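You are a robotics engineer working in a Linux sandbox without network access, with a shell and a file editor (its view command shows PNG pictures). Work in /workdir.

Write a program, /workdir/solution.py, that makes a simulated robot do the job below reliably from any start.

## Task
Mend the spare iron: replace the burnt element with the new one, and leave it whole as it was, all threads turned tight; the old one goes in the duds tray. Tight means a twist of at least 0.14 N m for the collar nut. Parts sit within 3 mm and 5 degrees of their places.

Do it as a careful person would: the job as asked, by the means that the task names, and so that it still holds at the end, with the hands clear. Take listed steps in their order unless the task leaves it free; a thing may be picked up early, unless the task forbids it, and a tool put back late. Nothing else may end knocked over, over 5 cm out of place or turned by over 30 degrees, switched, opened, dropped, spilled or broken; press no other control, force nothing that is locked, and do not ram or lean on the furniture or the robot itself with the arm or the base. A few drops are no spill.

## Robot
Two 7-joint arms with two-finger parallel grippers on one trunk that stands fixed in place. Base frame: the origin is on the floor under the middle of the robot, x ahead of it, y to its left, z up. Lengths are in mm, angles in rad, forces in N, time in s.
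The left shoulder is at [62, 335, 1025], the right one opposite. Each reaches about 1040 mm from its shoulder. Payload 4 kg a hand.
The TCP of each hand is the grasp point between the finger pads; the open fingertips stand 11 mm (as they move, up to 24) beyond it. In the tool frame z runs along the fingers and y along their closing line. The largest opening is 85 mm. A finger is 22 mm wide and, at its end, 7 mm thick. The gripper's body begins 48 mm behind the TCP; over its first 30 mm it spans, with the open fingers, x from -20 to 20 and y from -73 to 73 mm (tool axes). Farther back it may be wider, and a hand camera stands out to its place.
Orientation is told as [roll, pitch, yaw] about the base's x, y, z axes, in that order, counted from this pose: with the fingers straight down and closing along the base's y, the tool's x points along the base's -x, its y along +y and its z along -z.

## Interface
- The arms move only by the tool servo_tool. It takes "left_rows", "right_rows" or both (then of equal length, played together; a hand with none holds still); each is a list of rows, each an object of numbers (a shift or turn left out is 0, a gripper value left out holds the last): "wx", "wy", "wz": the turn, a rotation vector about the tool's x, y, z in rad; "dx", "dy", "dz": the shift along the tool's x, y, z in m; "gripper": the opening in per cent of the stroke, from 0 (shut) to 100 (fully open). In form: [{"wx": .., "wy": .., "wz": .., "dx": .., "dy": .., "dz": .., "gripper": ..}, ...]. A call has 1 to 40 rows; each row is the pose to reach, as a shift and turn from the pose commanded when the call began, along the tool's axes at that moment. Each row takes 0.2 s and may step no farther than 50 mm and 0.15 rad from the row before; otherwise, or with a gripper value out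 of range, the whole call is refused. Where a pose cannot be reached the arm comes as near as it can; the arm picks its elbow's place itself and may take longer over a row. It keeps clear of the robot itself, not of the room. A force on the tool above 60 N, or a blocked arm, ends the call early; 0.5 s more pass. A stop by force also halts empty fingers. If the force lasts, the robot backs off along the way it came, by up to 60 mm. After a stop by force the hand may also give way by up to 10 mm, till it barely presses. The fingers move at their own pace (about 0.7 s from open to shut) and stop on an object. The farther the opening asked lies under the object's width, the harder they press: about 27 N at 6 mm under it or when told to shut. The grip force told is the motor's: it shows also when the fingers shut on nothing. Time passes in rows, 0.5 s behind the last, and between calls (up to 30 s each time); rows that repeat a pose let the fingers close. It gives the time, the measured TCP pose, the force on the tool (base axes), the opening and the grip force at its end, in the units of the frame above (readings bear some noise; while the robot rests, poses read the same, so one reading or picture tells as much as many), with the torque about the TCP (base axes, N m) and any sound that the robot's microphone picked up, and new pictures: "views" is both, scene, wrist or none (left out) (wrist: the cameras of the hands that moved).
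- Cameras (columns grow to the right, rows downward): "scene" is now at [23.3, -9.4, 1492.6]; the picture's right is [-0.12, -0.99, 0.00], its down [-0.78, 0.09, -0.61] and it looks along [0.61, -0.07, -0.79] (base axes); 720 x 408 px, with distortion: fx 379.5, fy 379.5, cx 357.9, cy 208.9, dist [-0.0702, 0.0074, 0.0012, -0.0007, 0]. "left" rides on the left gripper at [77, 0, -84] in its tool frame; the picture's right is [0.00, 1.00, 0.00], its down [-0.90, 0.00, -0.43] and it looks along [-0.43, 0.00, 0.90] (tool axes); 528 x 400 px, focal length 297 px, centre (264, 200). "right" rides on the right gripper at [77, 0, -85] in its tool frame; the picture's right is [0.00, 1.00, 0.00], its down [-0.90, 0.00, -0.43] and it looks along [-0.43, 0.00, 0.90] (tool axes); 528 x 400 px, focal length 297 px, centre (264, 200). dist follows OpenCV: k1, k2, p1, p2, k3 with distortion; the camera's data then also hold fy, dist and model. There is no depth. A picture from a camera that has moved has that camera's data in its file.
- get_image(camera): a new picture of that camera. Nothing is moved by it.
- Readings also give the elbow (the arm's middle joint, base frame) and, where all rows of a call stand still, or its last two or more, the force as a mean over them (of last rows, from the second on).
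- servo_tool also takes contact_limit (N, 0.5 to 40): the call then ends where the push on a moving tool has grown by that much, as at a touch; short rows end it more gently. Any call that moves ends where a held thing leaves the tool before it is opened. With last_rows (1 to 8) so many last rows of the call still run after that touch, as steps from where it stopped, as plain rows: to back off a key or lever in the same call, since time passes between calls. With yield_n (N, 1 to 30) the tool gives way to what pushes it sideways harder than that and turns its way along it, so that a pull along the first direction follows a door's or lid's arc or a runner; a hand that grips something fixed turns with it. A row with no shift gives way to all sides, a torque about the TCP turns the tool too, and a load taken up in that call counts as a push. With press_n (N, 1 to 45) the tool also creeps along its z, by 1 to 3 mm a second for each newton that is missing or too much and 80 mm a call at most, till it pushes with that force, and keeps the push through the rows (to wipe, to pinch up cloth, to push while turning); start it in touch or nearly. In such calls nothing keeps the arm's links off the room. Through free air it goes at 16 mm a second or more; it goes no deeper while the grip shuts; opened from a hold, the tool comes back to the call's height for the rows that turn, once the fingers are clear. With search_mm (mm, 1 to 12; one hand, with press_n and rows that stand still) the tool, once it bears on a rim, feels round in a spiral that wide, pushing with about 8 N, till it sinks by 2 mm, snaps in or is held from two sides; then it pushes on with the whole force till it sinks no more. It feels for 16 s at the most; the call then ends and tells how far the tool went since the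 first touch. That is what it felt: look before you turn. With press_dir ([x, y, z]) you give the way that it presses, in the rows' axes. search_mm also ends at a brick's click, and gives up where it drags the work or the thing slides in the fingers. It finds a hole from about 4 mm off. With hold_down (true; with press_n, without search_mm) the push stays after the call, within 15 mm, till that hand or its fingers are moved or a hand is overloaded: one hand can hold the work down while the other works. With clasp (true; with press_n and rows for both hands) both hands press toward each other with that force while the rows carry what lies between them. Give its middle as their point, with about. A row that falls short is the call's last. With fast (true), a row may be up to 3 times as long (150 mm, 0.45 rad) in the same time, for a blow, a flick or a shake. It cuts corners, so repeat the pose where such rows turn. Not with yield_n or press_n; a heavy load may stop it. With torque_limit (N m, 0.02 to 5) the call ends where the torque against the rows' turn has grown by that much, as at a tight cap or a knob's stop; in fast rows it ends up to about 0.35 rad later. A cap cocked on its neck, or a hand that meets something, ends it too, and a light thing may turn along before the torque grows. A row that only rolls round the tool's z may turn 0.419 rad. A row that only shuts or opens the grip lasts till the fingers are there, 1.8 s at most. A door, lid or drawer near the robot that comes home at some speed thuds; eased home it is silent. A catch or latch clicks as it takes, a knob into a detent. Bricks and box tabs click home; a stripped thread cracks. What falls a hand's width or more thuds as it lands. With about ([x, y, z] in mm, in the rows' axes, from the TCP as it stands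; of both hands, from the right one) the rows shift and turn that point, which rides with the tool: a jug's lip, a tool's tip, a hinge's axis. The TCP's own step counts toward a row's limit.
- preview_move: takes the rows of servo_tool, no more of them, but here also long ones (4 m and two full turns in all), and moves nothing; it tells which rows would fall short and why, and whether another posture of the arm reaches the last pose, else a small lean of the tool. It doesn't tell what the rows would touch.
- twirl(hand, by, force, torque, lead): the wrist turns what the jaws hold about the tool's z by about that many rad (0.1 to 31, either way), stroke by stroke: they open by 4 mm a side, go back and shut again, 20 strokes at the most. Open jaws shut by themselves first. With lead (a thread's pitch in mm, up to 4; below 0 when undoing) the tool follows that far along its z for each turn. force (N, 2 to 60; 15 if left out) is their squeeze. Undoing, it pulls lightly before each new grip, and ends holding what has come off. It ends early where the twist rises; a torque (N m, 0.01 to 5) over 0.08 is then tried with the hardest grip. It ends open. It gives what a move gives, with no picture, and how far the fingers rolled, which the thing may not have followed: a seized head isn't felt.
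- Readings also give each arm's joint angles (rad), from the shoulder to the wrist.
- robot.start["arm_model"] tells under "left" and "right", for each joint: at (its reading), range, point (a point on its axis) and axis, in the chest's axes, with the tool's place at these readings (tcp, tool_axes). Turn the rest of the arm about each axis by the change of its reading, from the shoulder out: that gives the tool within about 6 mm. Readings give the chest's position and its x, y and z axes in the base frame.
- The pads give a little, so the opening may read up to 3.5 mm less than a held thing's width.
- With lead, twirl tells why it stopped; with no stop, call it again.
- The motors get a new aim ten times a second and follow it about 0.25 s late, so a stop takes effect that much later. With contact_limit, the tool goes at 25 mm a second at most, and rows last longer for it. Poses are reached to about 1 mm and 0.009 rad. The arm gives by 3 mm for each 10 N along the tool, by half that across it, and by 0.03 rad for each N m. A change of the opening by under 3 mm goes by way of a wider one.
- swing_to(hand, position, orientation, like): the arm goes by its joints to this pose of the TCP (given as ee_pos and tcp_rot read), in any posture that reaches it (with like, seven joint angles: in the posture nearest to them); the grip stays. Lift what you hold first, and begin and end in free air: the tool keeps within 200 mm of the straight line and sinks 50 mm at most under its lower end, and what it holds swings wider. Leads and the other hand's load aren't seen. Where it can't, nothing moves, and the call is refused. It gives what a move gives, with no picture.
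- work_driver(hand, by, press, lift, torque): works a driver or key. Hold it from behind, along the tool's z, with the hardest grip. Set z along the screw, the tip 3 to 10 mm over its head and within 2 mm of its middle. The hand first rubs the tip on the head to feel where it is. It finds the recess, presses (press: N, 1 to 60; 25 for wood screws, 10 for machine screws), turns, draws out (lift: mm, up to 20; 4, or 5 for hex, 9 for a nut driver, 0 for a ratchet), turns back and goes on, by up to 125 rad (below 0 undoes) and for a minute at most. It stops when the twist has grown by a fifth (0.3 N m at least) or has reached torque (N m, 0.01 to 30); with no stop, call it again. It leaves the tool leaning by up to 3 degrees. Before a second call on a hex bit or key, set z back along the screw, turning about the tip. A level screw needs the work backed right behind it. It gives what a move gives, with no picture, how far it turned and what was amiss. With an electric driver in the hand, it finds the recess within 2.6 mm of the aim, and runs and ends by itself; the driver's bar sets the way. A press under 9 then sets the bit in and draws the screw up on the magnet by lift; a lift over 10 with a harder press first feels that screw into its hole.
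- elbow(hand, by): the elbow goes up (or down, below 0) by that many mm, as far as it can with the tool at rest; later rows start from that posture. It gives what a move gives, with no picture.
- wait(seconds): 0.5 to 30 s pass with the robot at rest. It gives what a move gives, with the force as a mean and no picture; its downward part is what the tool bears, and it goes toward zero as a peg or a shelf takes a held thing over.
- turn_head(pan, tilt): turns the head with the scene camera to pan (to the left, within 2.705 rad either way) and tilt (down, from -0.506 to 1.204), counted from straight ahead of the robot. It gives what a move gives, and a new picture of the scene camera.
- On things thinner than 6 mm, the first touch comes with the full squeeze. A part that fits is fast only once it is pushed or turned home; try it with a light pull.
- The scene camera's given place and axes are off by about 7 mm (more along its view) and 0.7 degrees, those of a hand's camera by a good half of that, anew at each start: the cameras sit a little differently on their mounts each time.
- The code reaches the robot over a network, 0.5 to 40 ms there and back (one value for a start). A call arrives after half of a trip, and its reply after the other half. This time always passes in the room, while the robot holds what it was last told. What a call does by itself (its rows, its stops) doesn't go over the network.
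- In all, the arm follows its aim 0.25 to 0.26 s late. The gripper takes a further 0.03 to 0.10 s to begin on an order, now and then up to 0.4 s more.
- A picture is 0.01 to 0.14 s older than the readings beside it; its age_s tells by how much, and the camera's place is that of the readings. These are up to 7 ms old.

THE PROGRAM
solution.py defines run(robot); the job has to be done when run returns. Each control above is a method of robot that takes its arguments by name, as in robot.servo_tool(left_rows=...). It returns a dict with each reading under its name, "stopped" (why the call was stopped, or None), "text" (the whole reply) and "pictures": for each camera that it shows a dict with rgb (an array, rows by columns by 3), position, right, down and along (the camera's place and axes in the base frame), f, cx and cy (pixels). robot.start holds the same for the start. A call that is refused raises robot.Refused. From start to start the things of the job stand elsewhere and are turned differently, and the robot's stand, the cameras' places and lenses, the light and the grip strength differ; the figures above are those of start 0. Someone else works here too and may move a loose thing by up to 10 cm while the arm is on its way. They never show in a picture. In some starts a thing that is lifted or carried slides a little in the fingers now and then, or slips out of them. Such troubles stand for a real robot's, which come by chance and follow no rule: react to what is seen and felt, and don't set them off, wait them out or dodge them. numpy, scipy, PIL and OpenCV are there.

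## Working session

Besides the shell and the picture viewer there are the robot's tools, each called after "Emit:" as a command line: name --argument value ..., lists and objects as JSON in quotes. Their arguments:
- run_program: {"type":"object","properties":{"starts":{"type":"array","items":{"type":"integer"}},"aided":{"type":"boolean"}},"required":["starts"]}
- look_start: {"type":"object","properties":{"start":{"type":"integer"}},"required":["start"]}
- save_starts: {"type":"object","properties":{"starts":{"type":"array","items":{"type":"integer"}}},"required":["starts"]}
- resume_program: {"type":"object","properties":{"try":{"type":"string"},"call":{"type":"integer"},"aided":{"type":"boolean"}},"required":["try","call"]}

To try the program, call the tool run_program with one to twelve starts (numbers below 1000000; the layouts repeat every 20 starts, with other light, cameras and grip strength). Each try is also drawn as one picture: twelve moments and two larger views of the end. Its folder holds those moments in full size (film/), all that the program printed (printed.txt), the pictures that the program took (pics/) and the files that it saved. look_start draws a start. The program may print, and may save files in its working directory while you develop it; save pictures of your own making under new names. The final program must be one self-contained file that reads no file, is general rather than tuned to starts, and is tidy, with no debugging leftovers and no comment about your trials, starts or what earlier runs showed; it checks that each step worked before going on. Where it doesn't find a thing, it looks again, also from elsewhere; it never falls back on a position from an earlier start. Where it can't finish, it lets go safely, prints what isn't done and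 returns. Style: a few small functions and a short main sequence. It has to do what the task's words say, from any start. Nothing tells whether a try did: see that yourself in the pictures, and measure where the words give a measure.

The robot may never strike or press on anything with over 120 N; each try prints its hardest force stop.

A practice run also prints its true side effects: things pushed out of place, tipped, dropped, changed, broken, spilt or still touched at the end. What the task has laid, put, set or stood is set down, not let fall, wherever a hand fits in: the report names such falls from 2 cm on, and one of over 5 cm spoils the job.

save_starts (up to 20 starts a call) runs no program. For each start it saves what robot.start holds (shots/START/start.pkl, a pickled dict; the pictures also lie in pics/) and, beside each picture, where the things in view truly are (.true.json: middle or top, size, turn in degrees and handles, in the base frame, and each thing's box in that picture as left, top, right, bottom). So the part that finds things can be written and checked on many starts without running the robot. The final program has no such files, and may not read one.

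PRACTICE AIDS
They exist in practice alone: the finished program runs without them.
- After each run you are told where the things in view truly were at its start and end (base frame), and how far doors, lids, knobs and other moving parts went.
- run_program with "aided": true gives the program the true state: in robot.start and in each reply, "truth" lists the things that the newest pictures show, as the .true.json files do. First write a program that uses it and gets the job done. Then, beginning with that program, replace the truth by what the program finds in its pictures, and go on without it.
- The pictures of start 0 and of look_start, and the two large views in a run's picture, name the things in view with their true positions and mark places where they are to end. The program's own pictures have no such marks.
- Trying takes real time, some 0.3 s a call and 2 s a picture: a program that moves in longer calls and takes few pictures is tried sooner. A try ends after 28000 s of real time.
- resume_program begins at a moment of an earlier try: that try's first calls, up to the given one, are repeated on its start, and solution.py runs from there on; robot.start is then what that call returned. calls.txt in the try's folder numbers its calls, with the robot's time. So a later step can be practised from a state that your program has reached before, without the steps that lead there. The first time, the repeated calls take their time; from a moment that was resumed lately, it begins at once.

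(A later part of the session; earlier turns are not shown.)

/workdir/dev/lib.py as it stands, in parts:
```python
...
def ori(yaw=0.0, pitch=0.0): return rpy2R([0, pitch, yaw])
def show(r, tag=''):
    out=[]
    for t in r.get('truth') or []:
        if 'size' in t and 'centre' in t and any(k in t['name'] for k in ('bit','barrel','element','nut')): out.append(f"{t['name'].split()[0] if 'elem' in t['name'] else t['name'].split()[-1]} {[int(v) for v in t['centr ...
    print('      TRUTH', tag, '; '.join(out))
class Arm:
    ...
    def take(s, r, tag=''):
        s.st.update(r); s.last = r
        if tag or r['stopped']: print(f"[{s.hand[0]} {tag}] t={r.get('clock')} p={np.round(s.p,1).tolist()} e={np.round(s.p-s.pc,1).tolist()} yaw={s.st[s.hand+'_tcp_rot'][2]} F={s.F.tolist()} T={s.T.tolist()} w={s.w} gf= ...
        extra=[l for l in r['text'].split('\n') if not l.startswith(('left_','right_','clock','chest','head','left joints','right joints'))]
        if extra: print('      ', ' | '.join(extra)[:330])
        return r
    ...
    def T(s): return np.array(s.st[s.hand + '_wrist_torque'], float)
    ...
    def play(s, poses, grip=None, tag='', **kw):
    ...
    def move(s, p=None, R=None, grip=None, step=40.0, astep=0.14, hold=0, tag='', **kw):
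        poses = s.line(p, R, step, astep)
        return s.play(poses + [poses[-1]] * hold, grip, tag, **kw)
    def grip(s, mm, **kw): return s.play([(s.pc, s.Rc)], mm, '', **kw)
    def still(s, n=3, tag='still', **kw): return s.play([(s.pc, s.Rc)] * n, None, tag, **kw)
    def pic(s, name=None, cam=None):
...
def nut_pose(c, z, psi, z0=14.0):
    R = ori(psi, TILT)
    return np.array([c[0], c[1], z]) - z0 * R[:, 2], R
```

View /tmp/m.png

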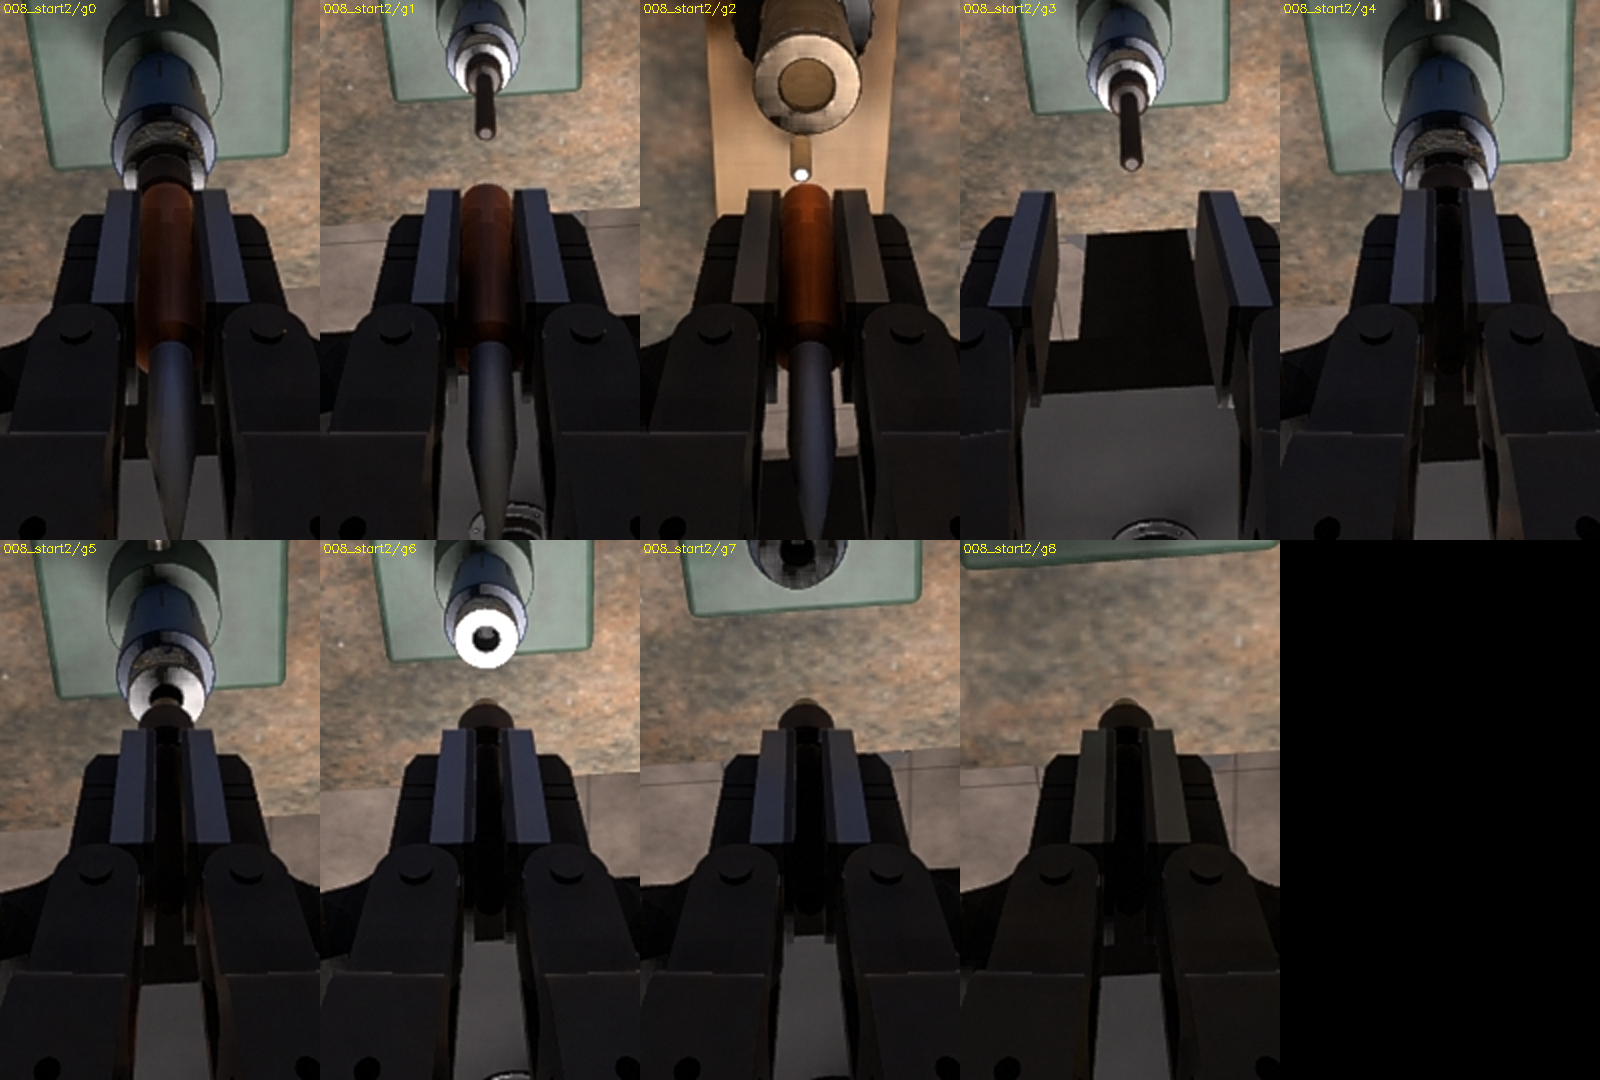

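```bash
cd /workdir; tail -1 runs/008_start2/calls.txt; cat > dev/e8.py <<'EOF'
def run(robot):
    st = dict(robot.start)
    L = Arm(robot, 'left', st)
    c = np.array([500., -5])
    blk = np.array([494.3, 149.5]); ax = np.array([np.cos(np.radians(-4)), np.sin(np.radians(-4))])
    R = ori(np.pi - np.radians(4))
    L.move([422, -5, 1000], R); L.move([493, -152, 1000]); L.move([493, -152, 850]); L.move([493, -152, 825], step=2, contact_limit=3, tag='tray')
    L.grip(30); L.move([493, -152, 1000]); L.pic('h0')
    def insert(xy, z_above, z_end, tag, press=12):
        L.move([*xy, z_above]); L.move([*xy, z_end], step=2, contact_limit=2, tag=tag); show(L.last)
        if L.p[2] > z_end + 6:
            L.still(3, tag='search', press_n=press, search_mm=4); show(L.last)
            L.move([*L.pc[:2], z_end], step=3, contact_limit=press, tag='on'); show(L.last)
    p = blk - 80 * ax
    L.move([*p, 1000]); L.move([*p, 837]); L.grip(0); L.still(tag='new'); L.pic('h1')
    L.move([*p, 855], step=3, contact_limit=10, tag='lift'); L.move([*p, 1000]); L.move([*c, 1000]); L.pic('h2')
    insert(c + [1.5, 1.0], 972, 950, 'socket')
    L.move(L.pc + [0,0,2.5], step=0.5, hold=2, tag='tug')
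    L.grip(30); L.move([*c, 1020]); L.pic('h3')
    p = blk - 40 * ax
    L.move([*p, 1020]); L.move([*p, 832]); L.grip(0); L.still(tag='bit'); 
    L.move([*p, 855], step=3, contact_limit=10, tag='lift'); L.move([*p, 1030]); L.move([*c, 1030]); L.pic('h4')
    insert(c + [1.5, 1.0], 1012, 958, 'rod', 8)
    L.grip(35); L.move([*c, 1080]); L.pic('h5')
    L.move([*blk, 1080]); L.move([*blk, 842]); L.grip(0); L.still(tag='barrel'); 
    L.move([*blk, 865], step=3, contact_limit=10, tag='lift'); L.move([*blk, 1070]); L.move([*c, 1070]); L.pic('h6')
    insert(c + [1.5, 1.0], 1050, 956, 'over bit', 8)
    L.grip(35); L.move([*c, 1050]); L.pic('h7')
EOF
cat dev/lib.py dev/e8.py > solution.py
```

```text
139 192.3 s get_image
```

Emit:
resume_program --try "008_start2" --call 139 --aided true

```text
start 2: the program ran to its end; ended at 281 s after 54 calls; force stops 0; side effects: none; picture: runs/009_start2/film.png
truly, at the start (base frame, mm): hollow copper bit middle [500.0, -5.0, 964.0], turned -90.0 degrees; steel barrel middle [500.0, -5.0, 945.0], turned -90.0 degrees; new element middle [414.0, 156.0, 819.0], turned -94.0 degrees; collar nut middle [500.0, -5.0, 913.0], turned -90.0 degrees; duds top [493.0, -152.0, 784.0], turned -64.0 degrees; iron parts block middle [494.0, 150.0, 797.0], turned -94.0 degrees; duds tray middle [493.0, -152.0, 792.0], turned -64.0 degrees; spare iron stand middle [500.0, -5.0, 847.0], turned -90.0 degrees
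truly, at the end (base frame, mm): hollow copper bit middle [500.0, -5.0, 964.0], turned -93.0 degrees; steel barrel middle [500.0, -4.0, 945.0], turned -90.0 degrees; collar nut middle [500.0, -5.0, 917.0], turned -47.0 degrees; burnt element middle [493.0, -153.0, 817.0], turned -89.0 degrees; duds top [493.0, -152.0, 784.0], turned -64.0 degrees; spare iron stand middle [500.0, -5.0, 847.0], turned -90.0 degrees; duds tray middle [493.0, -152.0, 792.0], turned -64.0 degrees; iron parts block middle [494.0, 149.0, 797.0], turned -95.0 degrees; bench rag middle [773.0, 34.0, 783.0], its own corners [[607.0, 203.0, 784.0], [605.0, -120.0, 783.0], [928.0, -129.0, 784.0], [931.0, 195.0, 783.0]], 100% lying open; parts scale tare button middle [636.0, -300.0, 799.0], slid to -0.0 (shut 0.0, open 2.0); parts scale middle [722.0, -245.0, 789.0], turned -90.0 degrees
truly, parts that move: parts scale tare button slides from 0 (shut) to 2 (open) mm: -0 at the start, -0 to -0 on the way, -0 at the end
 sides; the commanded pose is now the measured one
      TRUTH  bit [500, -5, 964] y-94 t0; barrel [496, 149, 827] y-90 t0; new [500, -5, 937] y-101 t0; nut [496, 149, 805] y-48 t0; burnt [493, -153, 817] y-89 t0
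[l on] t=252.8 p=[498.9, -4.9, 960.7] e=[0.1, 0.0, 2.7] yaw=3.072 F=[-0.4, 0.6, 4.1] T=[0.0, 0.0, -0.03] w=11.9 gf=32.1
      TRUTH  bit [500, -5, 964] y-94 t0; barrel [496, 149, 827] y-90 t0; new [500, -5, 937] y-101 t0; nut [496, 149, 805] y-48 t0; burnt [493, -153, 817] y-89 t0
      TRUTH h5 bit [500, -5, 964] y-94 t0; barrel [496, 149, 827] y-90 t0; new [500, -5, 937] y-101 t0; nut [496, 149, 805] y-48 t0; burnt [493, -153, 817] y-89 t0
[l barrel] t=261.9 p=[497.7, 148.7, 841.2] e=[3.4, -0.8, -0.8] yaw=3.072 F=[-0.2, -0.5, -0.2] T=[0.01, -0.01, -0.01] w=17.6 gf=31.6
[l lift] t=264.0 p=[493.9, 147.9, 864.0] e=[-0.4, -1.6, -1.0] yaw=3.072 F=[0.3, 0.4, -0.1] T=[0.01, 0.02, -0.05] w=17.6 gf=31.8
      TRUTH h6 bit [500, -5, 964] y-94 t0; barrel [498, -5, 1056] y-90 t0; new [500, -5, 937] y-101 t0; nut [498, -4, 1024] y-48 t0; burnt [493, -153, 817] y-89 t0
[l over bit] t=273.0 p=[501.2, -3.6, 1016.0] e=[-0.3, 0.4, 0.0] yaw=3.072 F=[0.1, 0.0, -0.4] T=[-0.04, 0.0, 0.0] w=17.6 gf=32.0
       heard: pop | stopped in row 19 (left hand): the force on the tool changed by as much as was asked; the commanded pose now lies on the row's line, as far along as the tool got
      TRUTH  bit [500, -5, 964] y-94 t0; barrel [499, -3, 1002] y-90 t0; new [500, -5, 937] y-101 t0; nut [499, -3, 969] y-48 t0; burnt [493, -153, 817] y-89 t0
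[l search] t=277.2 p=[501.0, -3.6, 971.0] e=[0.0, 0.0, 0.0] yaw=3.072 F=[0.5, -0.6, -0.7] T=[-0.01, 0.02, -0.02] w=17.6 gf=32.2
       the left tool went since the first touch: [0.0, 0.0, -0.1] | stopped in row 3 (left hand): it sank and bears again, or is held from two sides; the commanded pose is now the measured one
      TRUTH  bit [500, -5, 963] y-93 t1; barrel [499, -4, 957] y-90 t0; new [500, -5, 937] y-101 t0; nut [499, -3, 924] y-48 t0; burnt [493, -153, 817] y-89 t0
[l on] t=278.7 p=[501.5, -4.4, 959.3] e=[0.5, -0.8, 3.3] yaw=3.072 F=[1.2, -0.6, 4.7] T=[0.01, -0.02, -0.01] w=17.6 gf=31.6
       heard: snap
      TRUTH  bit [500, -5, 964] y-93 t0; barrel [500, -4, 945] y-90 t0; new [500, -5, 937] y-101 t0; nut [500, -5, 917] y-47 t0; burnt [493, -153, 817] y-89 t0
      TRUTH h7 bit [500, -5, 964] y-93 t0; barrel [500, -4, 945] y-90 t0; new [500, -5, 937] y-101 t0; nut [500, -5, 917] y-47 t0; burnt [493, -153, 817] y-89 t0
```

```bash
cd /workdir; D=$(ls -d runs/* | tail -1); sed -e 's/; the commanded pose now.*//' $D/printed.txt | head -c 6000
```

```text
[l tray] t=199.3 p=[493.9, -153.2, 835.7] e=[0.9, -1.2, 0.0] yaw=3.074 F=[-0.2, -0.4, 0.5] T=[-0.01, 0.01, -0.03] w=6.3 gf=29.8
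       stopped in row 11 (left hand): the force on the tool changed by as much as was asked
      TRUTH h0 bit [454, 153, 833] y-94 t0; barrel [495, 149, 827] y-90 t0; new [415, 156, 819] y-94 t0; nut [494, 149, 805] y-48 t0; burnt [493, -153, 817] y-89 t0
[l new] t=208.3 p=[413.3, 156.2, 838.3] e=[-1.2, 1.1, 1.3] yaw=3.074 F=[-0.5, -0.2, -0.2] T=[-0.01, 0.05, 0.03] w=6.6 gf=30.8
      TRUTH h1 bit [454, 153, 833] y-94 t0; barrel [495, 149, 827] y-90 t0; new [415, 156, 819] y-94 t0; nut [494, 149, 805] y-48 t0; burnt [493, -153, 817] y-89 t0
[l lift] t=210.0 p=[415.7, 154.4, 855.4] e=[1.2, -0.7, 0.4] yaw=3.074 F=[-0.5, -0.7, 0.9] T=[0.03, -0.02, -0.02] w=6.6 gf=30.6
      TRUTH h2 bit [456, 152, 833] y-94 t0; barrel [496, 149, 827] y-89 t0; new [504, -5, 980] y-94 t0; nut [496, 149, 805] y-47 t0; burnt [493, -153, 817] y-89 t0
[l socket] t=215.1 p=[503.2, -3.8, 966.3] e=[1.7, 0.2, 0.0] yaw=3.074 F=[0.8, 0.7, 0.1] T=[0.01, -0.01, 0.04] w=6.6 gf=30.6
       stopped in row 5 (left hand): the force on the tool changed by as much as was asked
      TRUTH  bit [456, 152, 833] y-94 t0; barrel [496, 149, 827] y-89 t0; new [505, -4, 947] y-95 t0; nut [496, 149, 805] y-47 t0; burnt [493, -153, 817] y-89 t0
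[l search] t=223.9 p=[498.4, -4.8, 956.3] e=[0.0, 0.0, 0.0] yaw=3.072 F=[0.5, -0.5, 1.4] T=[0.07, -0.02, -0.02] w=6.6 gf=30.7
       the left tool went since the first touch: [-4.8, -1.0, -10.0] | heard: snap | stopped in row 3 (left hand): it sank and bears again, or is held from two sides; the commanded pose is now the measured one
      TRUTH  bit [456, 152, 833] y-94 t0; barrel [496, 149, 827] y-89 t0; new [500, -5, 937] y-94 t0; nut [496, 149, 805] y-47 t0; burnt [493, -153, 817] y-89 t0
[l on] t=225.1 p=[498.3, -4.8, 956.3] e=[-0.1, 0.0, 6.3] yaw=3.072 F=[-0.9, 0.5, 10.9] T=[0.14, 0.11, 0.03] w=6.6 gf=30.2
      TRUTH  bit [456, 152, 833] y-94 t0; barrel [496, 149, 827] y-89 t0; new [500, -5, 937] y-94 t0; nut [496, 149, 805] y-47 t0; burnt [493, -153, 817] y-89 t0
[l tug] t=227.0 p=[498.3, -4.8, 956.3] e=[-0.1, 0.0, 3.8] yaw=3.072 F=[-0.8, -0.2, 7.6] T=[0.06, 0.06, 0.04] w=6.6 gf=30.4
      TRUTH h3 bit [456, 152, 833] y-94 t0; barrel [496, 149, 827] y-89 t0; new [500, -5, 937] y-94 t0; nut [496, 149, 805] y-47 t0; burnt [493, -153, 817] y-89 t0
[l bit] t=235.1 p=[455.1, 153.7, 830.6] e=[0.7, 1.4, -1.4] yaw=3.072 F=[-0.4, -0.1, 0.0] T=[0.03, -0.03, 0.02] w=11.9 gf=31.6
[l lift] t=237.2 p=[454.9, 152.7, 853.5] e=[0.5, 0.4, -1.5] yaw=3.072 F=[0.2, 0.3, -0.7] T=[-0.03, 0.03, 0.01] w=11.9 gf=31.6
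      TRUTH h4 bit [500, -5, 1034] y-94 t0; barrel [496, 149, 827] y-90 t0; new [500, -5, 937] y-94 t0; nut [496, 149, 805] y-48 t0; burnt [493, -153, 817] y-89 t0
[l rod] t=243.5 p=[501.4, -3.2, 1004.6] e=[-0.1, 0.8, 0.0] yaw=3.072 F=[0.3, 0.1, -0.2] T=[-0.02, 0.0, 0.0] w=11.9 gf=31.1
       stopped in row 6 (left hand): the force on the tool changed by as much as was asked
      TRUTH  bit [502, -3, 1008] y-94 t0; barrel [496, 149, 827] y-90 t0; new [500, -5, 937] y-94 t0; nut [496, 149, 805] y-48 t0; burnt [493, -153, 817] y-89 t0
[l search] t=252.1 p=[498.8, -4.9, 960.7] e=[0.0, 0.0, 0.0] yaw=3.072 F=[0.7, -0.4, 1.4] T=[0.0, -0.06, 0.0] w=11.9 gf=31.8
       the left tool went since the first touch: [-2.7, -1.9, -44.0] | stopped in row 3 (left hand): it sank and bears again, or is held from two sides; the commanded pose is now the measured one
      TRUTH  bit [500, -5, 964] y-94 t0; barrel [496, 149, 827] y-90 t0; new [500, -5, 937] y-101 t0; nut [496, 149, 805] y-48 t0; burnt [493, -153, 817] y-89 t0
[l on] t=252.8 p=[498.9, -4.9, 960.7] e=[0.1, 0.0, 2.7] yaw=3.072 F=[-0.4, 0.6, 4.1] T=[0.0, 0.0, -0.03] w=11.9 gf=32.1
      TRUTH  bit [500, -5, 964] y-94 t0; barrel [496, 149, 827] y-90 t0; new [500, -5, 937] y-101 t0; nut [496, 149, 805] y-48 t0; burnt [493, -153, 817] y-89 t0
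      TRUTH h5 bit [500, -5, 964] y-94 t0; barrel [496, 149, 827] y-90 t0; new [500, -5, 937] y-101 t0; nut [496, 149, 805] y-48 t0; burnt [493, -153, 817] y-89 t0
[l barrel] t=261.9 p=[497.7, 148.7, 841.2] e=[3.4, -0.8, -0.8] yaw=3.072 F=[-0.2, -0.5, -0.2] T=[0.01, -0.01, -0.01] w=17.6 gf=31.6
[l lift] t=264.0 p=[493.9, 147.9, 864.0] e=[-0.4, -1.6, -1.0] yaw=3.072 F=[0.3, 0.4, -0.1] T=[0.01, 0.02, -0.05] w=17.6 gf=31.8
      TRUTH h6 bit [500, -5, 964] y-94 t0; barrel [498, -5, 1056] y-90 t0; new [500, -5, 937] y-101 t0; nut [498, -4, 1024] y-48 t0; burnt [493, -153, 817] y-89 t0
[l over bit] t=273.0 p=[501.2, -3.6, 1016.0] e=[-0.3, 0.4, 0.0] yaw=3.072 F=[0.1, 0.0, -0.4] T=[-0.04, 0.0, 0.0] w=17.6 gf=32.0
       heard: pop | stopped in row 19 (left hand): the force on the tool changed by as much as was asked
      TRUTH  bit [500, -5, 964] y-94 t0; barrel [499, -3, 1002] y-90 t0; new [500, -5, 937] y-101 t0; nut [499, -3, 969] y-48 t0; burnt [493, -153, 817] y-89 t0
[l search] t=277.2 p=[501.0, -3.6, 971.0] e=[0.0, 0.0, 0.0] yaw=3.072 F=[0.5, -0.6, -0.7] T=[-0.01, 0.02, -0.02] w=17.6 gf=32.2
       the left tool went since the first touch: [0.0, 0.0, -0.1] | stopped in row 3 (left hand): it sank and bears again, or is held from two sides; the commanded pose is now the measured one
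      TRUTH  bit [500, -5, 963] y-93 t1; barrel [499, -4, 957] y-90 t0; new [500, -5, 937] y-101 t0; nut [499, -3, 924] y-48 t0; burnt [493, -153, 817] y-89 t0
[l on] t=278.7 p=[501.5, -4.4, 959.3] e=[0.5, -0.8, 3.3] yaw=3.072 F=[1.2, -0.6, 4.7] T=[0.01, -0.02, -0.01] w=17.6 gf=31.6
       heard: snap
      TRUTH  bit [500, -5, 964] y-93 t0; barrel [500, -4, 945] y-90 t0; new [500, -5, 937] y-101 t0; nut [500, -5, 917] y-47 t0; burnt [493, -153, 817] y-89 t0
      TRUTH h7 bit [500, -5, 964] y-93 t0; barrel [500, -4, 945] y-90 t0; new [500, -5, 937] y-101 t0; nut [500, -5, 917] y-47 t0; burnt [493, -153, 817] y-89 t0
```

```bash
cd /workdir; tail -1 runs/009_start2/calls.txt; python3 - <<'EOF'
s=open('dev/lib.py').read()
s=s.replace("print('      ', ' | '.join(extra)[:330])","print('      ', ' | '.join(e.split('; the commanded')[0] for e in extra)[:330])")
open('dev/lib.py','w').write(s)
EOF
cat > dev/e9.py <<'EOF'
def run(robot):
    st = dict(robot.start)
    L = Arm(robot, 'left', st)
    c = np.array([500., -5])
    psi0 = np.arctan2(335 - c[1], 62 - c[0])
    a, b = psi0 - 1.4, psi0 + 1.4
    z = 917.0
    L.move(*nut_pose(c, 1040, b), grip=50); L.move(*nut_pose(c, z, b), step=20)
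    ps = np.linspace(b, a, 21)
    def tw(): 
        r = L.p - np.r_[c, L.p[2]]
        return L.T[2] + np.cross(r / 1000, L.F)[2]
    for k in range(10):
        L.play([nut_pose(c, z, b)]); L.grip(26)
        L.play([nut_pose(c, z - 0.5 - 0.67 * i / 20, p) for i, p in enumerate(ps)][1:], torque_limit=0.08, tag='end%d' % k)
        stop = L.last['stopped']
        L.pic()
        if stop:
            psi = st['left_tcp_rot'][2] % (2 * np.pi)
            z -= 0.67 * (b - psi) / 2.8
            for j in range(12):
                L.play([nut_pose(c, z, psi - 0.05 * j)] * 4)
                print(j, round(st['left_tcp_rot'][2] % (2 * np.pi) - psi, 3), 'twist', round(tw(), 3), L.F, [t['yaw'] for t in L.last['truth'] if 'nut' in t['name']])
                if abs(tw()) > 0.05 and j == 11: return
                if abs(tw()) < 0.05 and j == 1: break
            L.play([nut_pose(c, z, p) for p in np.linspace(psi - 0.05, a, 21)])
        else: z -= 0.67
        L.grip(44)
        L.play([nut_pose(c, z, p) for p in ps[::-1][1:]])
EOF
cat dev/lib.py dev/e9.py > solution.py
```

```text
193 281.2 s get_image
```

Emit:
resume_program --try "009_start2" --call 193 --aided true

```text
start 2: the program ran to its end; ended at 383 s after 54 calls; force stops 0; side effects: si nut is still touched; picture: runs/010_start2/film.png
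truly, at the start (base frame, mm): hollow copper bit middle [500.0, -5.0, 964.0], turned -90.0 degrees; steel barrel middle [500.0, -5.0, 945.0], turned -90.0 degrees; new element middle [414.0, 156.0, 819.0], turned -94.0 degrees; collar nut middle [500.0, -5.0, 913.0], turned -90.0 degrees; duds top [493.0, -152.0, 784.0], turned -64.0 degrees; iron parts block middle [494.0, 150.0, 797.0], turned -94.0 degrees; duds tray middle [493.0, -152.0, 792.0], turned -64.0 degrees; spare iron stand middle [500.0, -5.0, 847.0], turned -90.0 degrees
truly, at the end (base frame, mm): hollow copper bit middle [500.0, -5.0, 964.0], turned -93.0 degrees; steel barrel middle [500.0, -5.0, 945.0], turned -90.0 degrees; collar nut middle [500.0, -5.0, 913.0], turned -48.0 degrees; burnt element middle [493.0, -153.0, 817.0], turned -89.0 degrees; duds top [493.0, -152.0, 784.0], turned -64.0 degrees; spare iron stand middle [500.0, -5.0, 847.0], turned -90.0 degrees; iron parts block middle [494.0, 149.0, 797.0], turned -95.0 degrees; duds tray middle [493.0, -152.0, 792.0], turned -64.0 degrees; bench rag middle [773.0, 34.0, 783.0], its own corners [[607.0, 203.0, 784.0], [605.0, -120.0, 783.0], [928.0, -129.0, 784.0], [931.0, 195.0, 783.0]], 100% lying open; parts scale tare button middle [636.0, -300.0, 799.0], slid to -0.0 (shut 0.0, open 2.0); parts scale middle [722.0, -245.0, 789.0], turned -90.0 degrees; flux brush middle [684.0, -364.0, 784.0], turned 3.0 degrees
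truly, parts that move: parts scale tare button slides from 0 (shut) to 2 (open) mm: -0 at the start, -0 to -0 on the way, -0 at the end
[l end0] t=292.7 p=[503.2, 1.2, 928.2] e=[-0.1, 0.1, 0.2] yaw=1.085 F=[0.2, 2.5, 0.4] T=[0.02, -0.03, -0.04] w=32.1 gf=31.2
      TRUTH None bit [500, -5, 964] y-93 t0; barrel [500, -4, 945] y-90 t0; nut [500, -5, 917] y152 t0; burnt [493, -153, 817] y-89 t0
[l end1] t=304.5 p=[503.8, 1.8, 927.2] e=[0.5, 0.7, -0.1] yaw=1.082 F=[-2.3, 3.0, 1.0] T=[0.1, 0.08, -0.01] w=31.3 gf=24.1
      TRUTH None bit [500, -5, 964] y-93 t0; barrel [500, -4, 945] y-90 t0; nut [500, -5, 916] y-9 t0; burnt [493, -153, 817] y-89 t0
[l end2] t=316.6 p=[504.0, 2.3, 926.9] e=[0.7, 1.2, 0.3] yaw=1.084 F=[0.9, 3.2, 1.0] T=[0.17, -0.03, -0.03] w=31.9 gf=26.4
      TRUTH None bit [500, -5, 964] y-93 t0; barrel [500, -4, 945] y-90 t0; nut [500, -5, 915] y-169 t0; burnt [493, -153, 817] y-89 t0
[l end3] t=329.4 p=[503.8, 2.2, 927.5] e=[0.5, 1.1, 1.5] yaw=1.085 F=[-0.9, 5.5, 4.9] T=[0.07, -0.14, -0.03] w=32.1 gf=30.6
      TRUTH None bit [500, -5, 964] y-93 t0; barrel [500, -4, 945] y-90 t0; nut [500, -5, 915] y31 t0; burnt [493, -153, 817] y-89 t0
[l end4] t=341.6 p=[504.0, 2.2, 925.6] e=[0.7, 1.1, 0.3] yaw=1.085 F=[-0.6, 4.0, 2.0] T=[0.05, -0.01, -0.02] w=31.2 gf=19.6
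      TRUTH None bit [500, -5, 964] y-93 t0; barrel [500, -5, 945] y-90 t0; nut [500, -5, 914] y-131 t0; burnt [493, -153, 817] y-89 t0
[l end5] t=354.2 p=[504.3, 2.6, 925.2] e=[1.0, 1.5, 0.6] yaw=1.087 F=[-0.8, 3.4, 2.5] T=[0.17, -0.14, -0.04] w=31.6 gf=27.4
      TRUTH None bit [500, -5, 964] y-93 t0; barrel [500, -5, 945] y-90 t0; nut [500, -5, 913] y69 t0; burnt [493, -153, 817] y-89 t0
[l end6] t=366.0 p=[497.9, 1.9, 924.6] e=[0.0, 0.3, 0.4] yaw=1.881 F=[0.0, -0.4, -0.9] T=[-0.05, 0.06, -0.06] w=32.0 gf=30.7
       stopped in row 16 (left hand): the torque grew by the amount asked
      TRUTH None bit [500, -5, 964] y-93 t0; barrel [500, -5, 945] y-90 t0; nut [500, -5, 913] y-42 t0; burnt [493, -153, 817] y-89 t0
0 0.002 twist -0.181 [ 0.5 -0.9  0.2] [-42.0]
1 -0.038 twist 0.187 [ 1.4 -3.3 -0.5] [-44.0]
2 -0.094 twist 0.151 [ 0.5 -2.7  0.8] [-47.0]
3 -0.13 twist 0.429 [-0.5 -3.7 -0.4] [-48.0]
4 -0.181 twist 0.35 [-1.5  2.1 -2.6] [-48.0]
5 -0.237 twist 0.254 [-0.6  2.3 -3.5] [-48.0]
6 -0.288 twist 0.152 [ 0.9  2.5 -4.1] [-48.0]
7 -0.338 twist 0.167 [ 2.7  1.2 -4.4] [-48.0]
8 -0.38 twist 0.282 [ 2.3  1.7 -3.8] [-48.0]
9 -0.431 twist 0.353 [ 2.4  1.6 -1.5] [-48.0]
10 -0.481 twist 0.324 [ 3.4 -0.1 -2.1] [-48.0]
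11 -0.527 twist 0.284 [ 3.5  0.8 -0.1] [-48.0]
```

```bash
cd /workdir; D=$(ls -d runs/* | tail -1); sed -e 's/bit .*nut/nut/; s/; burnt.*//' $D/printed.txt | head -c 3500
```

```text
[l end0] t=292.7 p=[503.2, 1.2, 928.2] e=[-0.1, 0.1, 0.2] yaw=1.085 F=[0.2, 2.5, 0.4] T=[0.02, -0.03, -0.04] w=32.1 gf=31.2
      TRUTH None nut [500, -5, 917] y152 t0
[l end1] t=304.5 p=[503.8, 1.8, 927.2] e=[0.5, 0.7, -0.1] yaw=1.082 F=[-2.3, 3.0, 1.0] T=[0.1, 0.08, -0.01] w=31.3 gf=24.1
      TRUTH None nut [500, -5, 916] y-9 t0
[l end2] t=316.6 p=[504.0, 2.3, 926.9] e=[0.7, 1.2, 0.3] yaw=1.084 F=[0.9, 3.2, 1.0] T=[0.17, -0.03, -0.03] w=31.9 gf=26.4
      TRUTH None nut [500, -5, 915] y-169 t0
[l end3] t=329.4 p=[503.8, 2.2, 927.5] e=[0.5, 1.1, 1.5] yaw=1.085 F=[-0.9, 5.5, 4.9] T=[0.07, -0.14, -0.03] w=32.1 gf=30.6
      TRUTH None nut [500, -5, 915] y31 t0
[l end4] t=341.6 p=[504.0, 2.2, 925.6] e=[0.7, 1.1, 0.3] yaw=1.085 F=[-0.6, 4.0, 2.0] T=[0.05, -0.01, -0.02] w=31.2 gf=19.6
      TRUTH None nut [500, -5, 914] y-131 t0
[l end5] t=354.2 p=[504.3, 2.6, 925.2] e=[1.0, 1.5, 0.6] yaw=1.087 F=[-0.8, 3.4, 2.5] T=[0.17, -0.14, -0.04] w=31.6 gf=27.4
      TRUTH None nut [500, -5, 913] y69 t0
[l end6] t=366.0 p=[497.9, 1.9, 924.6] e=[0.0, 0.3, 0.4] yaw=1.881 F=[0.0, -0.4, -0.9] T=[-0.05, 0.06, -0.06] w=32.0 gf=30.7
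       stopped in row 16 (left hand): the torque grew by the amount asked
      TRUTH None nut [500, -5, 913] y-42 t0
0 0.002 twist -0.181 [ 0.5 -0.9  0.2] [-42.0]
1 -0.038 twist 0.187 [ 1.4 -3.3 -0.5] [-44.0]
2 -0.094 twist 0.151 [ 0.5 -2.7  0.8] [-47.0]
3 -0.13 twist 0.429 [-0.5 -3.7 -0.4] [-48.0]
4 -0.181 twist 0.35 [-1.5  2.1 -2.6] [-48.0]
5 -0.237 twist 0.254 [-0.6  2.3 -3.5] [-48.0]
6 -0.288 twist 0.152 [ 0.9  2.5 -4.1] [-48.0]
7 -0.338 twist 0.167 [ 2.7  1.2 -4.4] [-48.0]
8 -0.38 twist 0.282 [ 2.3  1.7 -3.8] [-48.0]
9 -0.431 twist 0.353 [ 2.4  1.6 -1.5] [-48.0]
10 -0.481 twist 0.324 [ 3.4 -0.1 -2.1] [-48.0]
11 -0.527 twist 0.284 [ 3.5  0.8 -0.1] [-48.0]
```

```bash
cd /workdir; cat > dev/hand.py <<'EOF'
import numpy as np, cv2, pickle
from scipy.spatial.transform import Rotation
DOWN = np.diag([-1.0, 1.0, -1.0])
UP = np.array([0.0, 0.0, 1.0])

def attitude(yaw, pitch=0.0, roll=0.0):
    return Rotation.from_euler('xyz', [roll, pitch, yaw]).as_matrix() @ DOWN

def pose(point, yaw, pitch=0.0, tool=(0, 0, 0)):
    return np.r_[np.asarray(point, float) - attitude(yaw, pitch) @ tool, yaw, pitch]

class Trouble(Exception): pass

class Watch:
    def __init__(s): s.prev = {}; s.rel = {}; s.n = 0; s.T = {}
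    def __call__(s, hand, r, tag):
        s.n += 1
        for t in r.get('truth') or []:
            n = t['name']; s.T[n] = t
            if n not in ('hollow copper bit', 'steel barrel', 'new element', 'burnt element', 'collar nut', 'iron parts block', 'duds tray', 'spare iron stand'): continue
            c = np.array(t['centre']); key = np.r_[c, t['tilt']]
            held = hand.holding == n or (hand.holding == 'steel barrel' and n == 'collar nut')
            if held:
                rel = np.r_[hand.rot.T @ (c - hand.pos), t['tilt']]
                if n in s.rel and np.abs(rel - s.rel[n]).max() > 1.9 and n != 'collar nut':
                    print(f'  !! call {s.n} t={r["clock"]} {tag}: {n} in hand {np.round(s.rel[n],1)} -> {np.round(rel,1)} w={hand.width} at {hand.pos}')
                    s.rel[n] = rel
                s.rel.setdefault(n, rel); s.prev[n] = key
            else:
                s.rel.pop(n, None)
                if n in s.prev and np.abs(key - s.prev[n]).max() > 2.9 and n != 'collar nut':
                    print(f'  !! call {s.n} t={r["clock"]} {tag}: {n} moved {s.prev[n]} -> {key} yaw {t["yaw"]} hand at {hand.pos}')
                    s.prev[n] = key
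                s.prev.setdefault(n, key)
        extra = [l.split('; the commanded')[0] for l in r['text'].split('\n') if not l.startswith(('left_', 'right_', 'clock', 'chest', 'head', 'left joints', 'right joints'))]
        extra = [e for e in extra if 'by as much as was asked' not in e]
        if extra and tag != 'pic': print(f'  call {s.n} {tag} z={hand.pos[2]}:', ' | '.join(extra)[:260])
WATCH = Watch()

class Hand:
    def __init__(self, robot, side):
        self.robot, self.side, self.holding = robot, side, None
        self.read(robot.start)
        self.resync()
        self.goal = np.r_[self.pos, self.rpy[2], self.rpy[1]]
        self.shoulder = np.array([62.0, 335.0 if side == 'left' else -335.0])
    def read(self, reply, tag=''):
        get = lambda key: np.array(reply[f'{self.side}_{key}'], float)
        self.pos, self.rpy = get('ee_pos'), get('tcp_rot')
        self.rot = attitude(*self.rpy[::-1])
        self.force, self.torque, self.width = get('contact_force'), get('wrist_torque'), float(get('gripper_width'))
        self.text, self.stopped = reply['text'], reply['stopped']
        if tag: WATCH(self, reply, tag)
    def resync(self):
        self.aim, self.aim_rot = self.pos, self.rot
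    def easy_yaw(self, xy):
        d = self.shoulder - xy[:2]
        sign = np.sign(self.shoulder[1])
        return sign * (np.arctan2(sign * d[1], d[0]) % (2 * np.pi))
    def play(self, path, opening=None, tag='move', **options):
        for k in range(0, len(path), 40):
            part, rows = path[k:k + 40], []
            for p in part:
                shift = self.aim_rot.T @ (p[:3] - self.aim) / 1000
                turn = Rotation.from_matrix(self.aim_rot.T @ attitude(*p[3:])).as_rotvec()
                rows.append(dict(zip(('dx', 'dy', 'dz', 'wx', 'wy', 'wz'), np.r_[shift, turn].tolist())))
                if opening is not None: rows[-1]['gripper'] = float(np.clip(opening / 0.85, 0, 100))
            self.read(self.robot.servo_tool(**{self.side + '_rows': rows}, **options), tag)
            if self.stopped or 'out of reach' in self.text or 'press_n' in options:
                self.resync()
                yaw = min((p[3] for p in [self.goal, *part]), key=lambda y: abs(wrap(y - self.rpy[2])))
                self.goal = np.r_[self.pos, yaw + wrap(self.rpy[2] - yaw), self.goal[4]]
                return False
            self.goal, self.aim, self.aim_rot = part[-1], part[-1][:3], attitude(*part[-1][3:])
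        return True
    def line(self, a, b, step=30.0):
        n = int(max(1, np.ceil(np.linalg.norm(b[:3] - a[:3]) / step), np.ceil(np.linalg.norm(b[3:] - a[3:]) / 0.13)))
        return list(np.linspace(a, b, n + 1)[1:])
    def move(self, *targets, opening=None, step=30.0, rest=0, **options):
        path, a = [], self.goal
        for b in targets:
            path += self.line(a, b, step); a = b
        return self.play(path + [a] * rest, opening, **options)
    def at_height(self, z):
        return np.r_[self.goal[:2], z, self.goal[3:]]
    def travel(self, target, height, **options):
        top = max(height, target[2])
        return self.move(self.at_height(max(top, self.goal[2])), np.r_[target[:2], top, target[3:]], target, **options)
    def settle(self, target, tol=0.5, tries=5):
        for k in range(tries):
            self.move(target + [0, 0, 0.8 * (tries - k), 0, 0], step=4, tag='settle')
            miss = self.pos - self.goal[:3]
            if np.hypot(*miss[:2]) < tol: break
            self.aim = self.aim + 0.7 * miss
        print('    settled', k, np.round(miss, 1))
    def grip(self, opening, **kw):
        self.play([self.goal], opening, tag='grip')
        return self.width
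    def picture(self, name=None, camera=None):
        camera = camera or self.side
        r = self.robot.get_image(camera=camera)
        WATCH(self, r, 'pic')
        P = r['pictures'][camera]
        if name:
            pickle.dump(dict(P=P, pos=self.pos, rot=self.rot, w=self.width, truth=r.get('truth')), open(name + '.pkl', 'wb'))
        return P

def wrap(a): return (a + np.pi) % (2 * np.pi) - np.pi
EOF
cat > dev/p1.py <<'EOF'
TILT = 0.52
CAM = (77, 0, -84); LOOK = 0.444
def nut_pose(c, z, yaw): return pose([*c, z], yaw, TILT, (0, 0, 14))
def tr(name): 
    t = WATCH.T[name]; return np.array(t.get('centre', t.get('top')))[:2], np.radians(t['yaw'])
def stroke(h, c, z, a, b, **kw):
    n = int(np.ceil(abs(b - a) / 0.14))
    return h.play([nut_pose(c, z + 1.5 * (y - a) / (2 * np.pi) * kw.get('lead', 1), y) for y in np.linspace(a, b, n + 1)[1:]], tag='stroke', **{k: v for k, v in kw.items() if k != 'lead'})
def twist(h, c):
    return h.torque[2] + np.cross(np.r_[h.pos[:2] - c, 0] / 1000, h.force)[2]
def unscrew(L, c):
    y0 = L.easy_yaw(c); a, b = y0 - 1.4, y0 + 1.4; z = 913.0
    L.travel(nut_pose(c, 935, a), 1050, opening=50); L.move(nut_pose(c, z, a), step=5, contact_limit=5)
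    for k in range(10):
        L.grip(26); stroke(L, c, z, a, b); z += 0.67
        if k >= 6:
            L.move(nut_pose(c, z + 5, b), step=1, contact_limit=6, tag='tug')
            free = not L.stopped
            L.move(nut_pose(c, z, b), step=2, tag='back')
            if free: break
        L.grip(44); stroke(L, c, z, b, a, lead=0)
    print('unscrewed after', k + 1)
    L.grip(50); L.move(L.at_height(1050))
def screw(L, c):
    y0 = L.easy_yaw(c); a, b = y0 - 1.4, y0 + 1.4; z = 917.0
    L.travel(nut_pose(c, 940, b), 1050, opening=50); L.move(nut_pose(c, z, b), step=5, contact_limit=5)
    turned = 0
    for k in range(10):
        L.grip(26)
        if turned < 14:
            stroke(L, c, z - 0.5, b, a); turned += 2.8
        else:
            ok = stroke(L, c, z - 0.5, b, a, torque_limit=0.08); turned += b - L.goal[3]
            if not ok:
                print('torque stop at', turned / 2 / np.pi)
                y = L.goal[3]; tw = []
                for j in range(1, 9):
                    L.play([nut_pose(c, z - 0.5, y - 0.04 * j)] * 3, tag='tighten'); tw.append(round(twist(L, c), 2))
                print(tw)
                if np.median(tw[-4:]) > 0.18: break
        z -= 0.67
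        L.grip(44); stroke(L, c, z, L.goal[3], b, lead=0)
    L.grip(50); L.move(L.at_height(1060))
def block_place(L, s, name):
    c, yaw = tr('iron parts block'); yaw += np.pi / 2
    y = wrap(yaw) + np.pi
    L.travel(pose([*c, 1060], y, LOOK * 0, CAM) + [0, 0, 0, 0, 0], 1070, rest=1)
    L.picture(name)
    c, yaw = tr('iron parts block'); yaw += np.pi / 2
    return c + s * np.array([np.cos(yaw), np.sin(yaw)]), wrap(yaw) + np.pi
def pick(h, name, p, opening, lift, above=60):
    h.travel(p + [0, 0, above, 0, 0], 1070 if p[2] > 900 else 0, opening=opening); h.picture('pre_%s_%d' % (name.split()[0] + name.split()[-1], p[2]))
    h.move(p + [0, 0, 8, 0, 0], step=10); h.settle(p); h.move(p); h.grip(0); h.holding = name
    off = h.pos - p[:3]
    print('picked', name, h.width, np.round(off, 1))
    h.move(p + [0, 0, lift, 0, 0], step=6, tag='lift')
    h.picture('held_%s_%d' % (name.split()[0] + name.split()[-1], p[2]))
    if h.width < 3: raise Trouble('lost ' + name)
def insert(h, p, depth, press, height):
    h.travel(p + [0, 0, depth + 12, 0, 0], height, tag='carry')
    if h.width < 3 or h.stopped: raise Trouble('lost')
    h.picture('ins_%s_%d' % (h.holding.split()[0] + h.holding.split()[-1], p[2]))
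    h.settle(p + [0, 0, depth + 3, 0, 0])
    for k in range(3):
        h.move(h.at_height(p[2] - 3), step=3, contact_limit=2.5, tag='feel')
        print('    felt', np.round(h.pos - p[:3], 1))
        if h.pos[2] < p[2] + 2: break
        h.play([h.goal] * 3, press_n=press, search_mm=4, tag='search')
    h.move(h.at_height(p[2] - 6), step=1, contact_limit=press, tag='home')
    print('inserted', h.holding, np.round(h.pos - p[:3], 1))
    h.holding = None
    h.grip(h.width + 16); h.move(h.at_height(h.goal[2] + 60), step=15)
def run(robot):
    L, R = Hand(robot, 'left'), Hand(robot, 'right')
    WATCH(L, robot.start, 'pic'); WATCH.n = 0
    try: job(L, R)
    except Trouble as e:
        print('TROUBLE', e); L.picture('end_scene', 'scene'); L.picture('end_left')
def job(L, R):
    c, _ = tr('collar nut'); y0 = L.easy_yaw(c)
    parkR, parkL = pose([330, -420, 1150], -1.5), pose([330, 400, 1150], 1.5)
    R.move(parkR)
    L.picture('scene0', 'scene')
    L.travel(pose([*(c + [60, 40]), 1200], y0 - 2.0, 0, CAM), 1100, rest=1); L.picture('cal0')
    for k, dy in enumerate((-1.4, 1.4, 0)):
        L.move(pose([*c, 1150 if k < 2 else 1110], y0 + dy, LOOK, CAM), rest=1); L.picture('cal%d' % (k + 1))
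    L.move(pose([*c, 1050], y0), rest=1); L.picture('cal4')
    block_place(L, 0, 'blk0')
    unscrew(L, c)
    yb = wrap(tr('iron parts block')[1] + np.pi / 2) + np.pi
    pick(L, 'steel barrel', pose([*c, 960], yb), 36, 110, 75)
    xy, yb = block_place(L, 0, 'blk1'); insert(L, pose([*xy, 842], yb), 24, 6, 0)
    pick(L, 'hollow copper bit', pose([*c, 962], yb), 30, 60, 70)
    xy, yb = block_place(L, -40, 'blk2'); insert(L, pose([*xy, 832], yb), 18, 6, 0)
    L.travel(parkL, 1070)
    yr = R.easy_yaw(c)
    pick(R, 'burnt element', pose([*c, 952], yr, 0.785, (0, 0, 12)), 24, 40)
    t, ty = tr('duds'); ty = ty + np.pi / 2; ty = wrap(2 * (ty - yr)) / 2 + yr
    R.travel(pose([*t, 1050], ty, 0.2, CAM), 1030, rest=1); R.picture('tray')
    t, _ = tr('duds'); d = attitude(ty)[:2, 0]
    R.move(pose([*(t + 14 * d), 850], ty, -0.4, (0, 0, 12)))
    R.move(R.at_height(R.goal[2] - 55), step=3, contact_limit=2.5); print('tray touch', R.pos)
    R.holding = None; R.grip(20); R.move(R.at_height(950)); R.picture('tray_after'); R.travel(parkR, 1050)
    xy, yb = block_place(L, -80, 'blk3'); pick(L, 'new element', pose([*xy, 837], yb), 24, 40)
    insert(L, pose([*c, 955], yb), 10, 12, 1000)
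    xy, yb = block_place(L, -40, 'blk4'); pick(L, 'hollow copper bit', pose([*xy, 832], yb), 30, 40)
    insert(L, pose([*c, 962], yb), 44, 8, 1030)
    xy, yb = block_place(L, 0, 'blk5'); pick(L, 'steel barrel', pose([*xy, 842], yb), 36, 40)
    insert(L, pose([*c, 960], yb), 97, 10, 1070)
    screw(L, c)
    L.picture('final')
    L.travel(parkL, 1070)
    print('DONE')
EOF
cat dev/hand.py dev/p1.py > solution.py
```

```text
(no output)
```

Emit:
run_program --starts '[0]' --aided true

```text
start 0: the program crashed; ended at 293 s after 181 calls; force stops 0; side effects: none; picture: runs/011_start0/film.png
truly, at the start (base frame, mm): hollow copper bit middle [550.0, -5.0, 964.0], turned -90.0 degrees; steel barrel middle [550.0, -5.0, 945.0], turned -90.0 degrees; new element middle [444.0, 117.0, 819.0], turned -91.0 degrees; collar nut middle [550.0, -5.0, 913.0], turned -90.0 degrees; duds top [513.0, -166.0, 784.0], turned -68.0 degrees; iron parts block middle [524.0, 116.0, 797.0], turned -91.0 degrees
truly, at the end (base frame, mm): hollow copper bit middle [550.0, -5.0, 964.0], turned -89.0 degrees; steel barrel middle [550.0, -5.0, 945.0], turned -90.0 degrees; new element middle [550.0, -5.0, 937.0], turned -92.0 degrees; collar nut middle [550.0, -5.0, 917.0], turned -55.0 degrees; burnt element middle [522.0, -163.0, 790.0], turned -65.0 degrees; duds top [513.0, -166.0, 784.0], turned -68.0 degrees; spare iron stand middle [550.0, -5.0, 847.0], turned -90.0 degrees; duds tray middle [513.0, -166.0, 792.0], turned -68.0 degrees; iron parts block middle [524.0, 117.0, 797.0], turned -91.0 degrees; parts scale tare button middle [686.0, -300.0, 799.0], slid to -0.0 (shut 0.0, open 2.0); parts scale middle [772.0, -245.0, 789.0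], turned -90.0 degrees; bench rag middle [823.0, 34.0, 783.0], its own corners [[657.0, 203.0, 784.0], [655.0, -120.0, 783.0], [978.0, -129.0, 784.0], [981.0, 195.0, 783.0]], 100% lying open; flux brush middle [734.0, -364.0, 784.0], turned 3.0 degrees; solid-core lead middle [730.0, -420.0, 782.0], turned -6.0 degrees; solid-core lead middle [730.0, -442.0, 782.0], turned -1.0 degrees
truly, parts that move: parts scale tare button slides from 0 (shut) to 2 (open) mm: -0 at the start, -0 to -0 on the way, -0 at the end
.1]
tray touch [ 531.1 -158.8  815.6]
  !! call 107 t=196.2 grip: burnt element moved [ 515. -165.  799.   68.] -> [ 522. -163.  790.   95.] yaw -65.0 hand at [ 530.2 -158.7  815.9]
  call 110 move z=1057.7: right hand out of reach, approached as far as the arm can: row 4 (row 4: joint 6 at its end (1 is at the shoulder); short by 5.0 mm and 0.017 rad)
    settled 3 [-0.3 -0.3  0.6]
picked new element 6.3 [-0.3 -0.2  0.3]
    settled 1 [-0.2  0.1  0. ]
    felt [-1.9  0.  10.6]
  call 129 search z=955.2: the left tool went since the first touch: [0.1, -0.3, -0.7] | heard: snap | stopped in row 3 (left hand): it sank and bears again, or is held from two sides
    felt [-0.5 -0.1  0.2]
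inserted new element [-0.6 -0.1  0.2]
    settled 4 [-0.8 -0.7 -0.7]
picked hollow copper bit 12.0 [ 0.3 -0.2  0.8]
    settled 4 [ 0.6 -1.   0. ]
    felt [ 0.5 -0.2  0.9]
inserted hollow copper bit [ 0.2 -0.4  0.9]
    settled 0 [ 0.  -0.3  0.4]
picked steel barrel 17.5 [ 0.1 -0.5  1.2]
    settled 4 [0.2 0.4 0.1]
    felt [-0.6  0.4  1.4]
inserted steel barrel [-0.6  0.3  1.4]
  call 180 move z=1052.2: left hand out of reach, approached as far as the arm can: row 8 (row 8: the arm would meet the other arm; short by 1.0 mm and 0.122 rad)
Traceback (most recent call last):
  File "solution.py", line 184, in run
    try: job(L, R)
         ~~~^^^^^^
  File "solution.py", line 218, in job
    screw(L, c)
    ~~~~~^^^^^^
  File "solution.py", line 134, in screw
    L.travel(nut_pose(c, 940, b), 1050, opening=50); L.move(nut_pose(c, z, b), step=5, contact_limit=5)
                                                     ~~~~~~^^^^^^^^^^^^^^^^^^^^^^^^^^^^^^^^^^^^^^^^^^^^
  File "solution.py", line 83, in move
    return self.play(path + [a] * rest, opening, **options)
           ~~~~~~~~~^^^^^^^^^^^^^^^^^^^^^^^^^^^^^^^^^^^^^^^
  File "solution.py", line 68, in play
    self.read(self.robot.servo_tool(**{self.side + '_rows': rows}, **options), tag)
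              ~~~~~~~~~~~~~~~~~~~~~^^^^^^^^^^^^^^^^^^^^^^^^^^^^^^^^^^^^^^^^^^
Refused: row 1 steps farther than a row can; nothing moved
```

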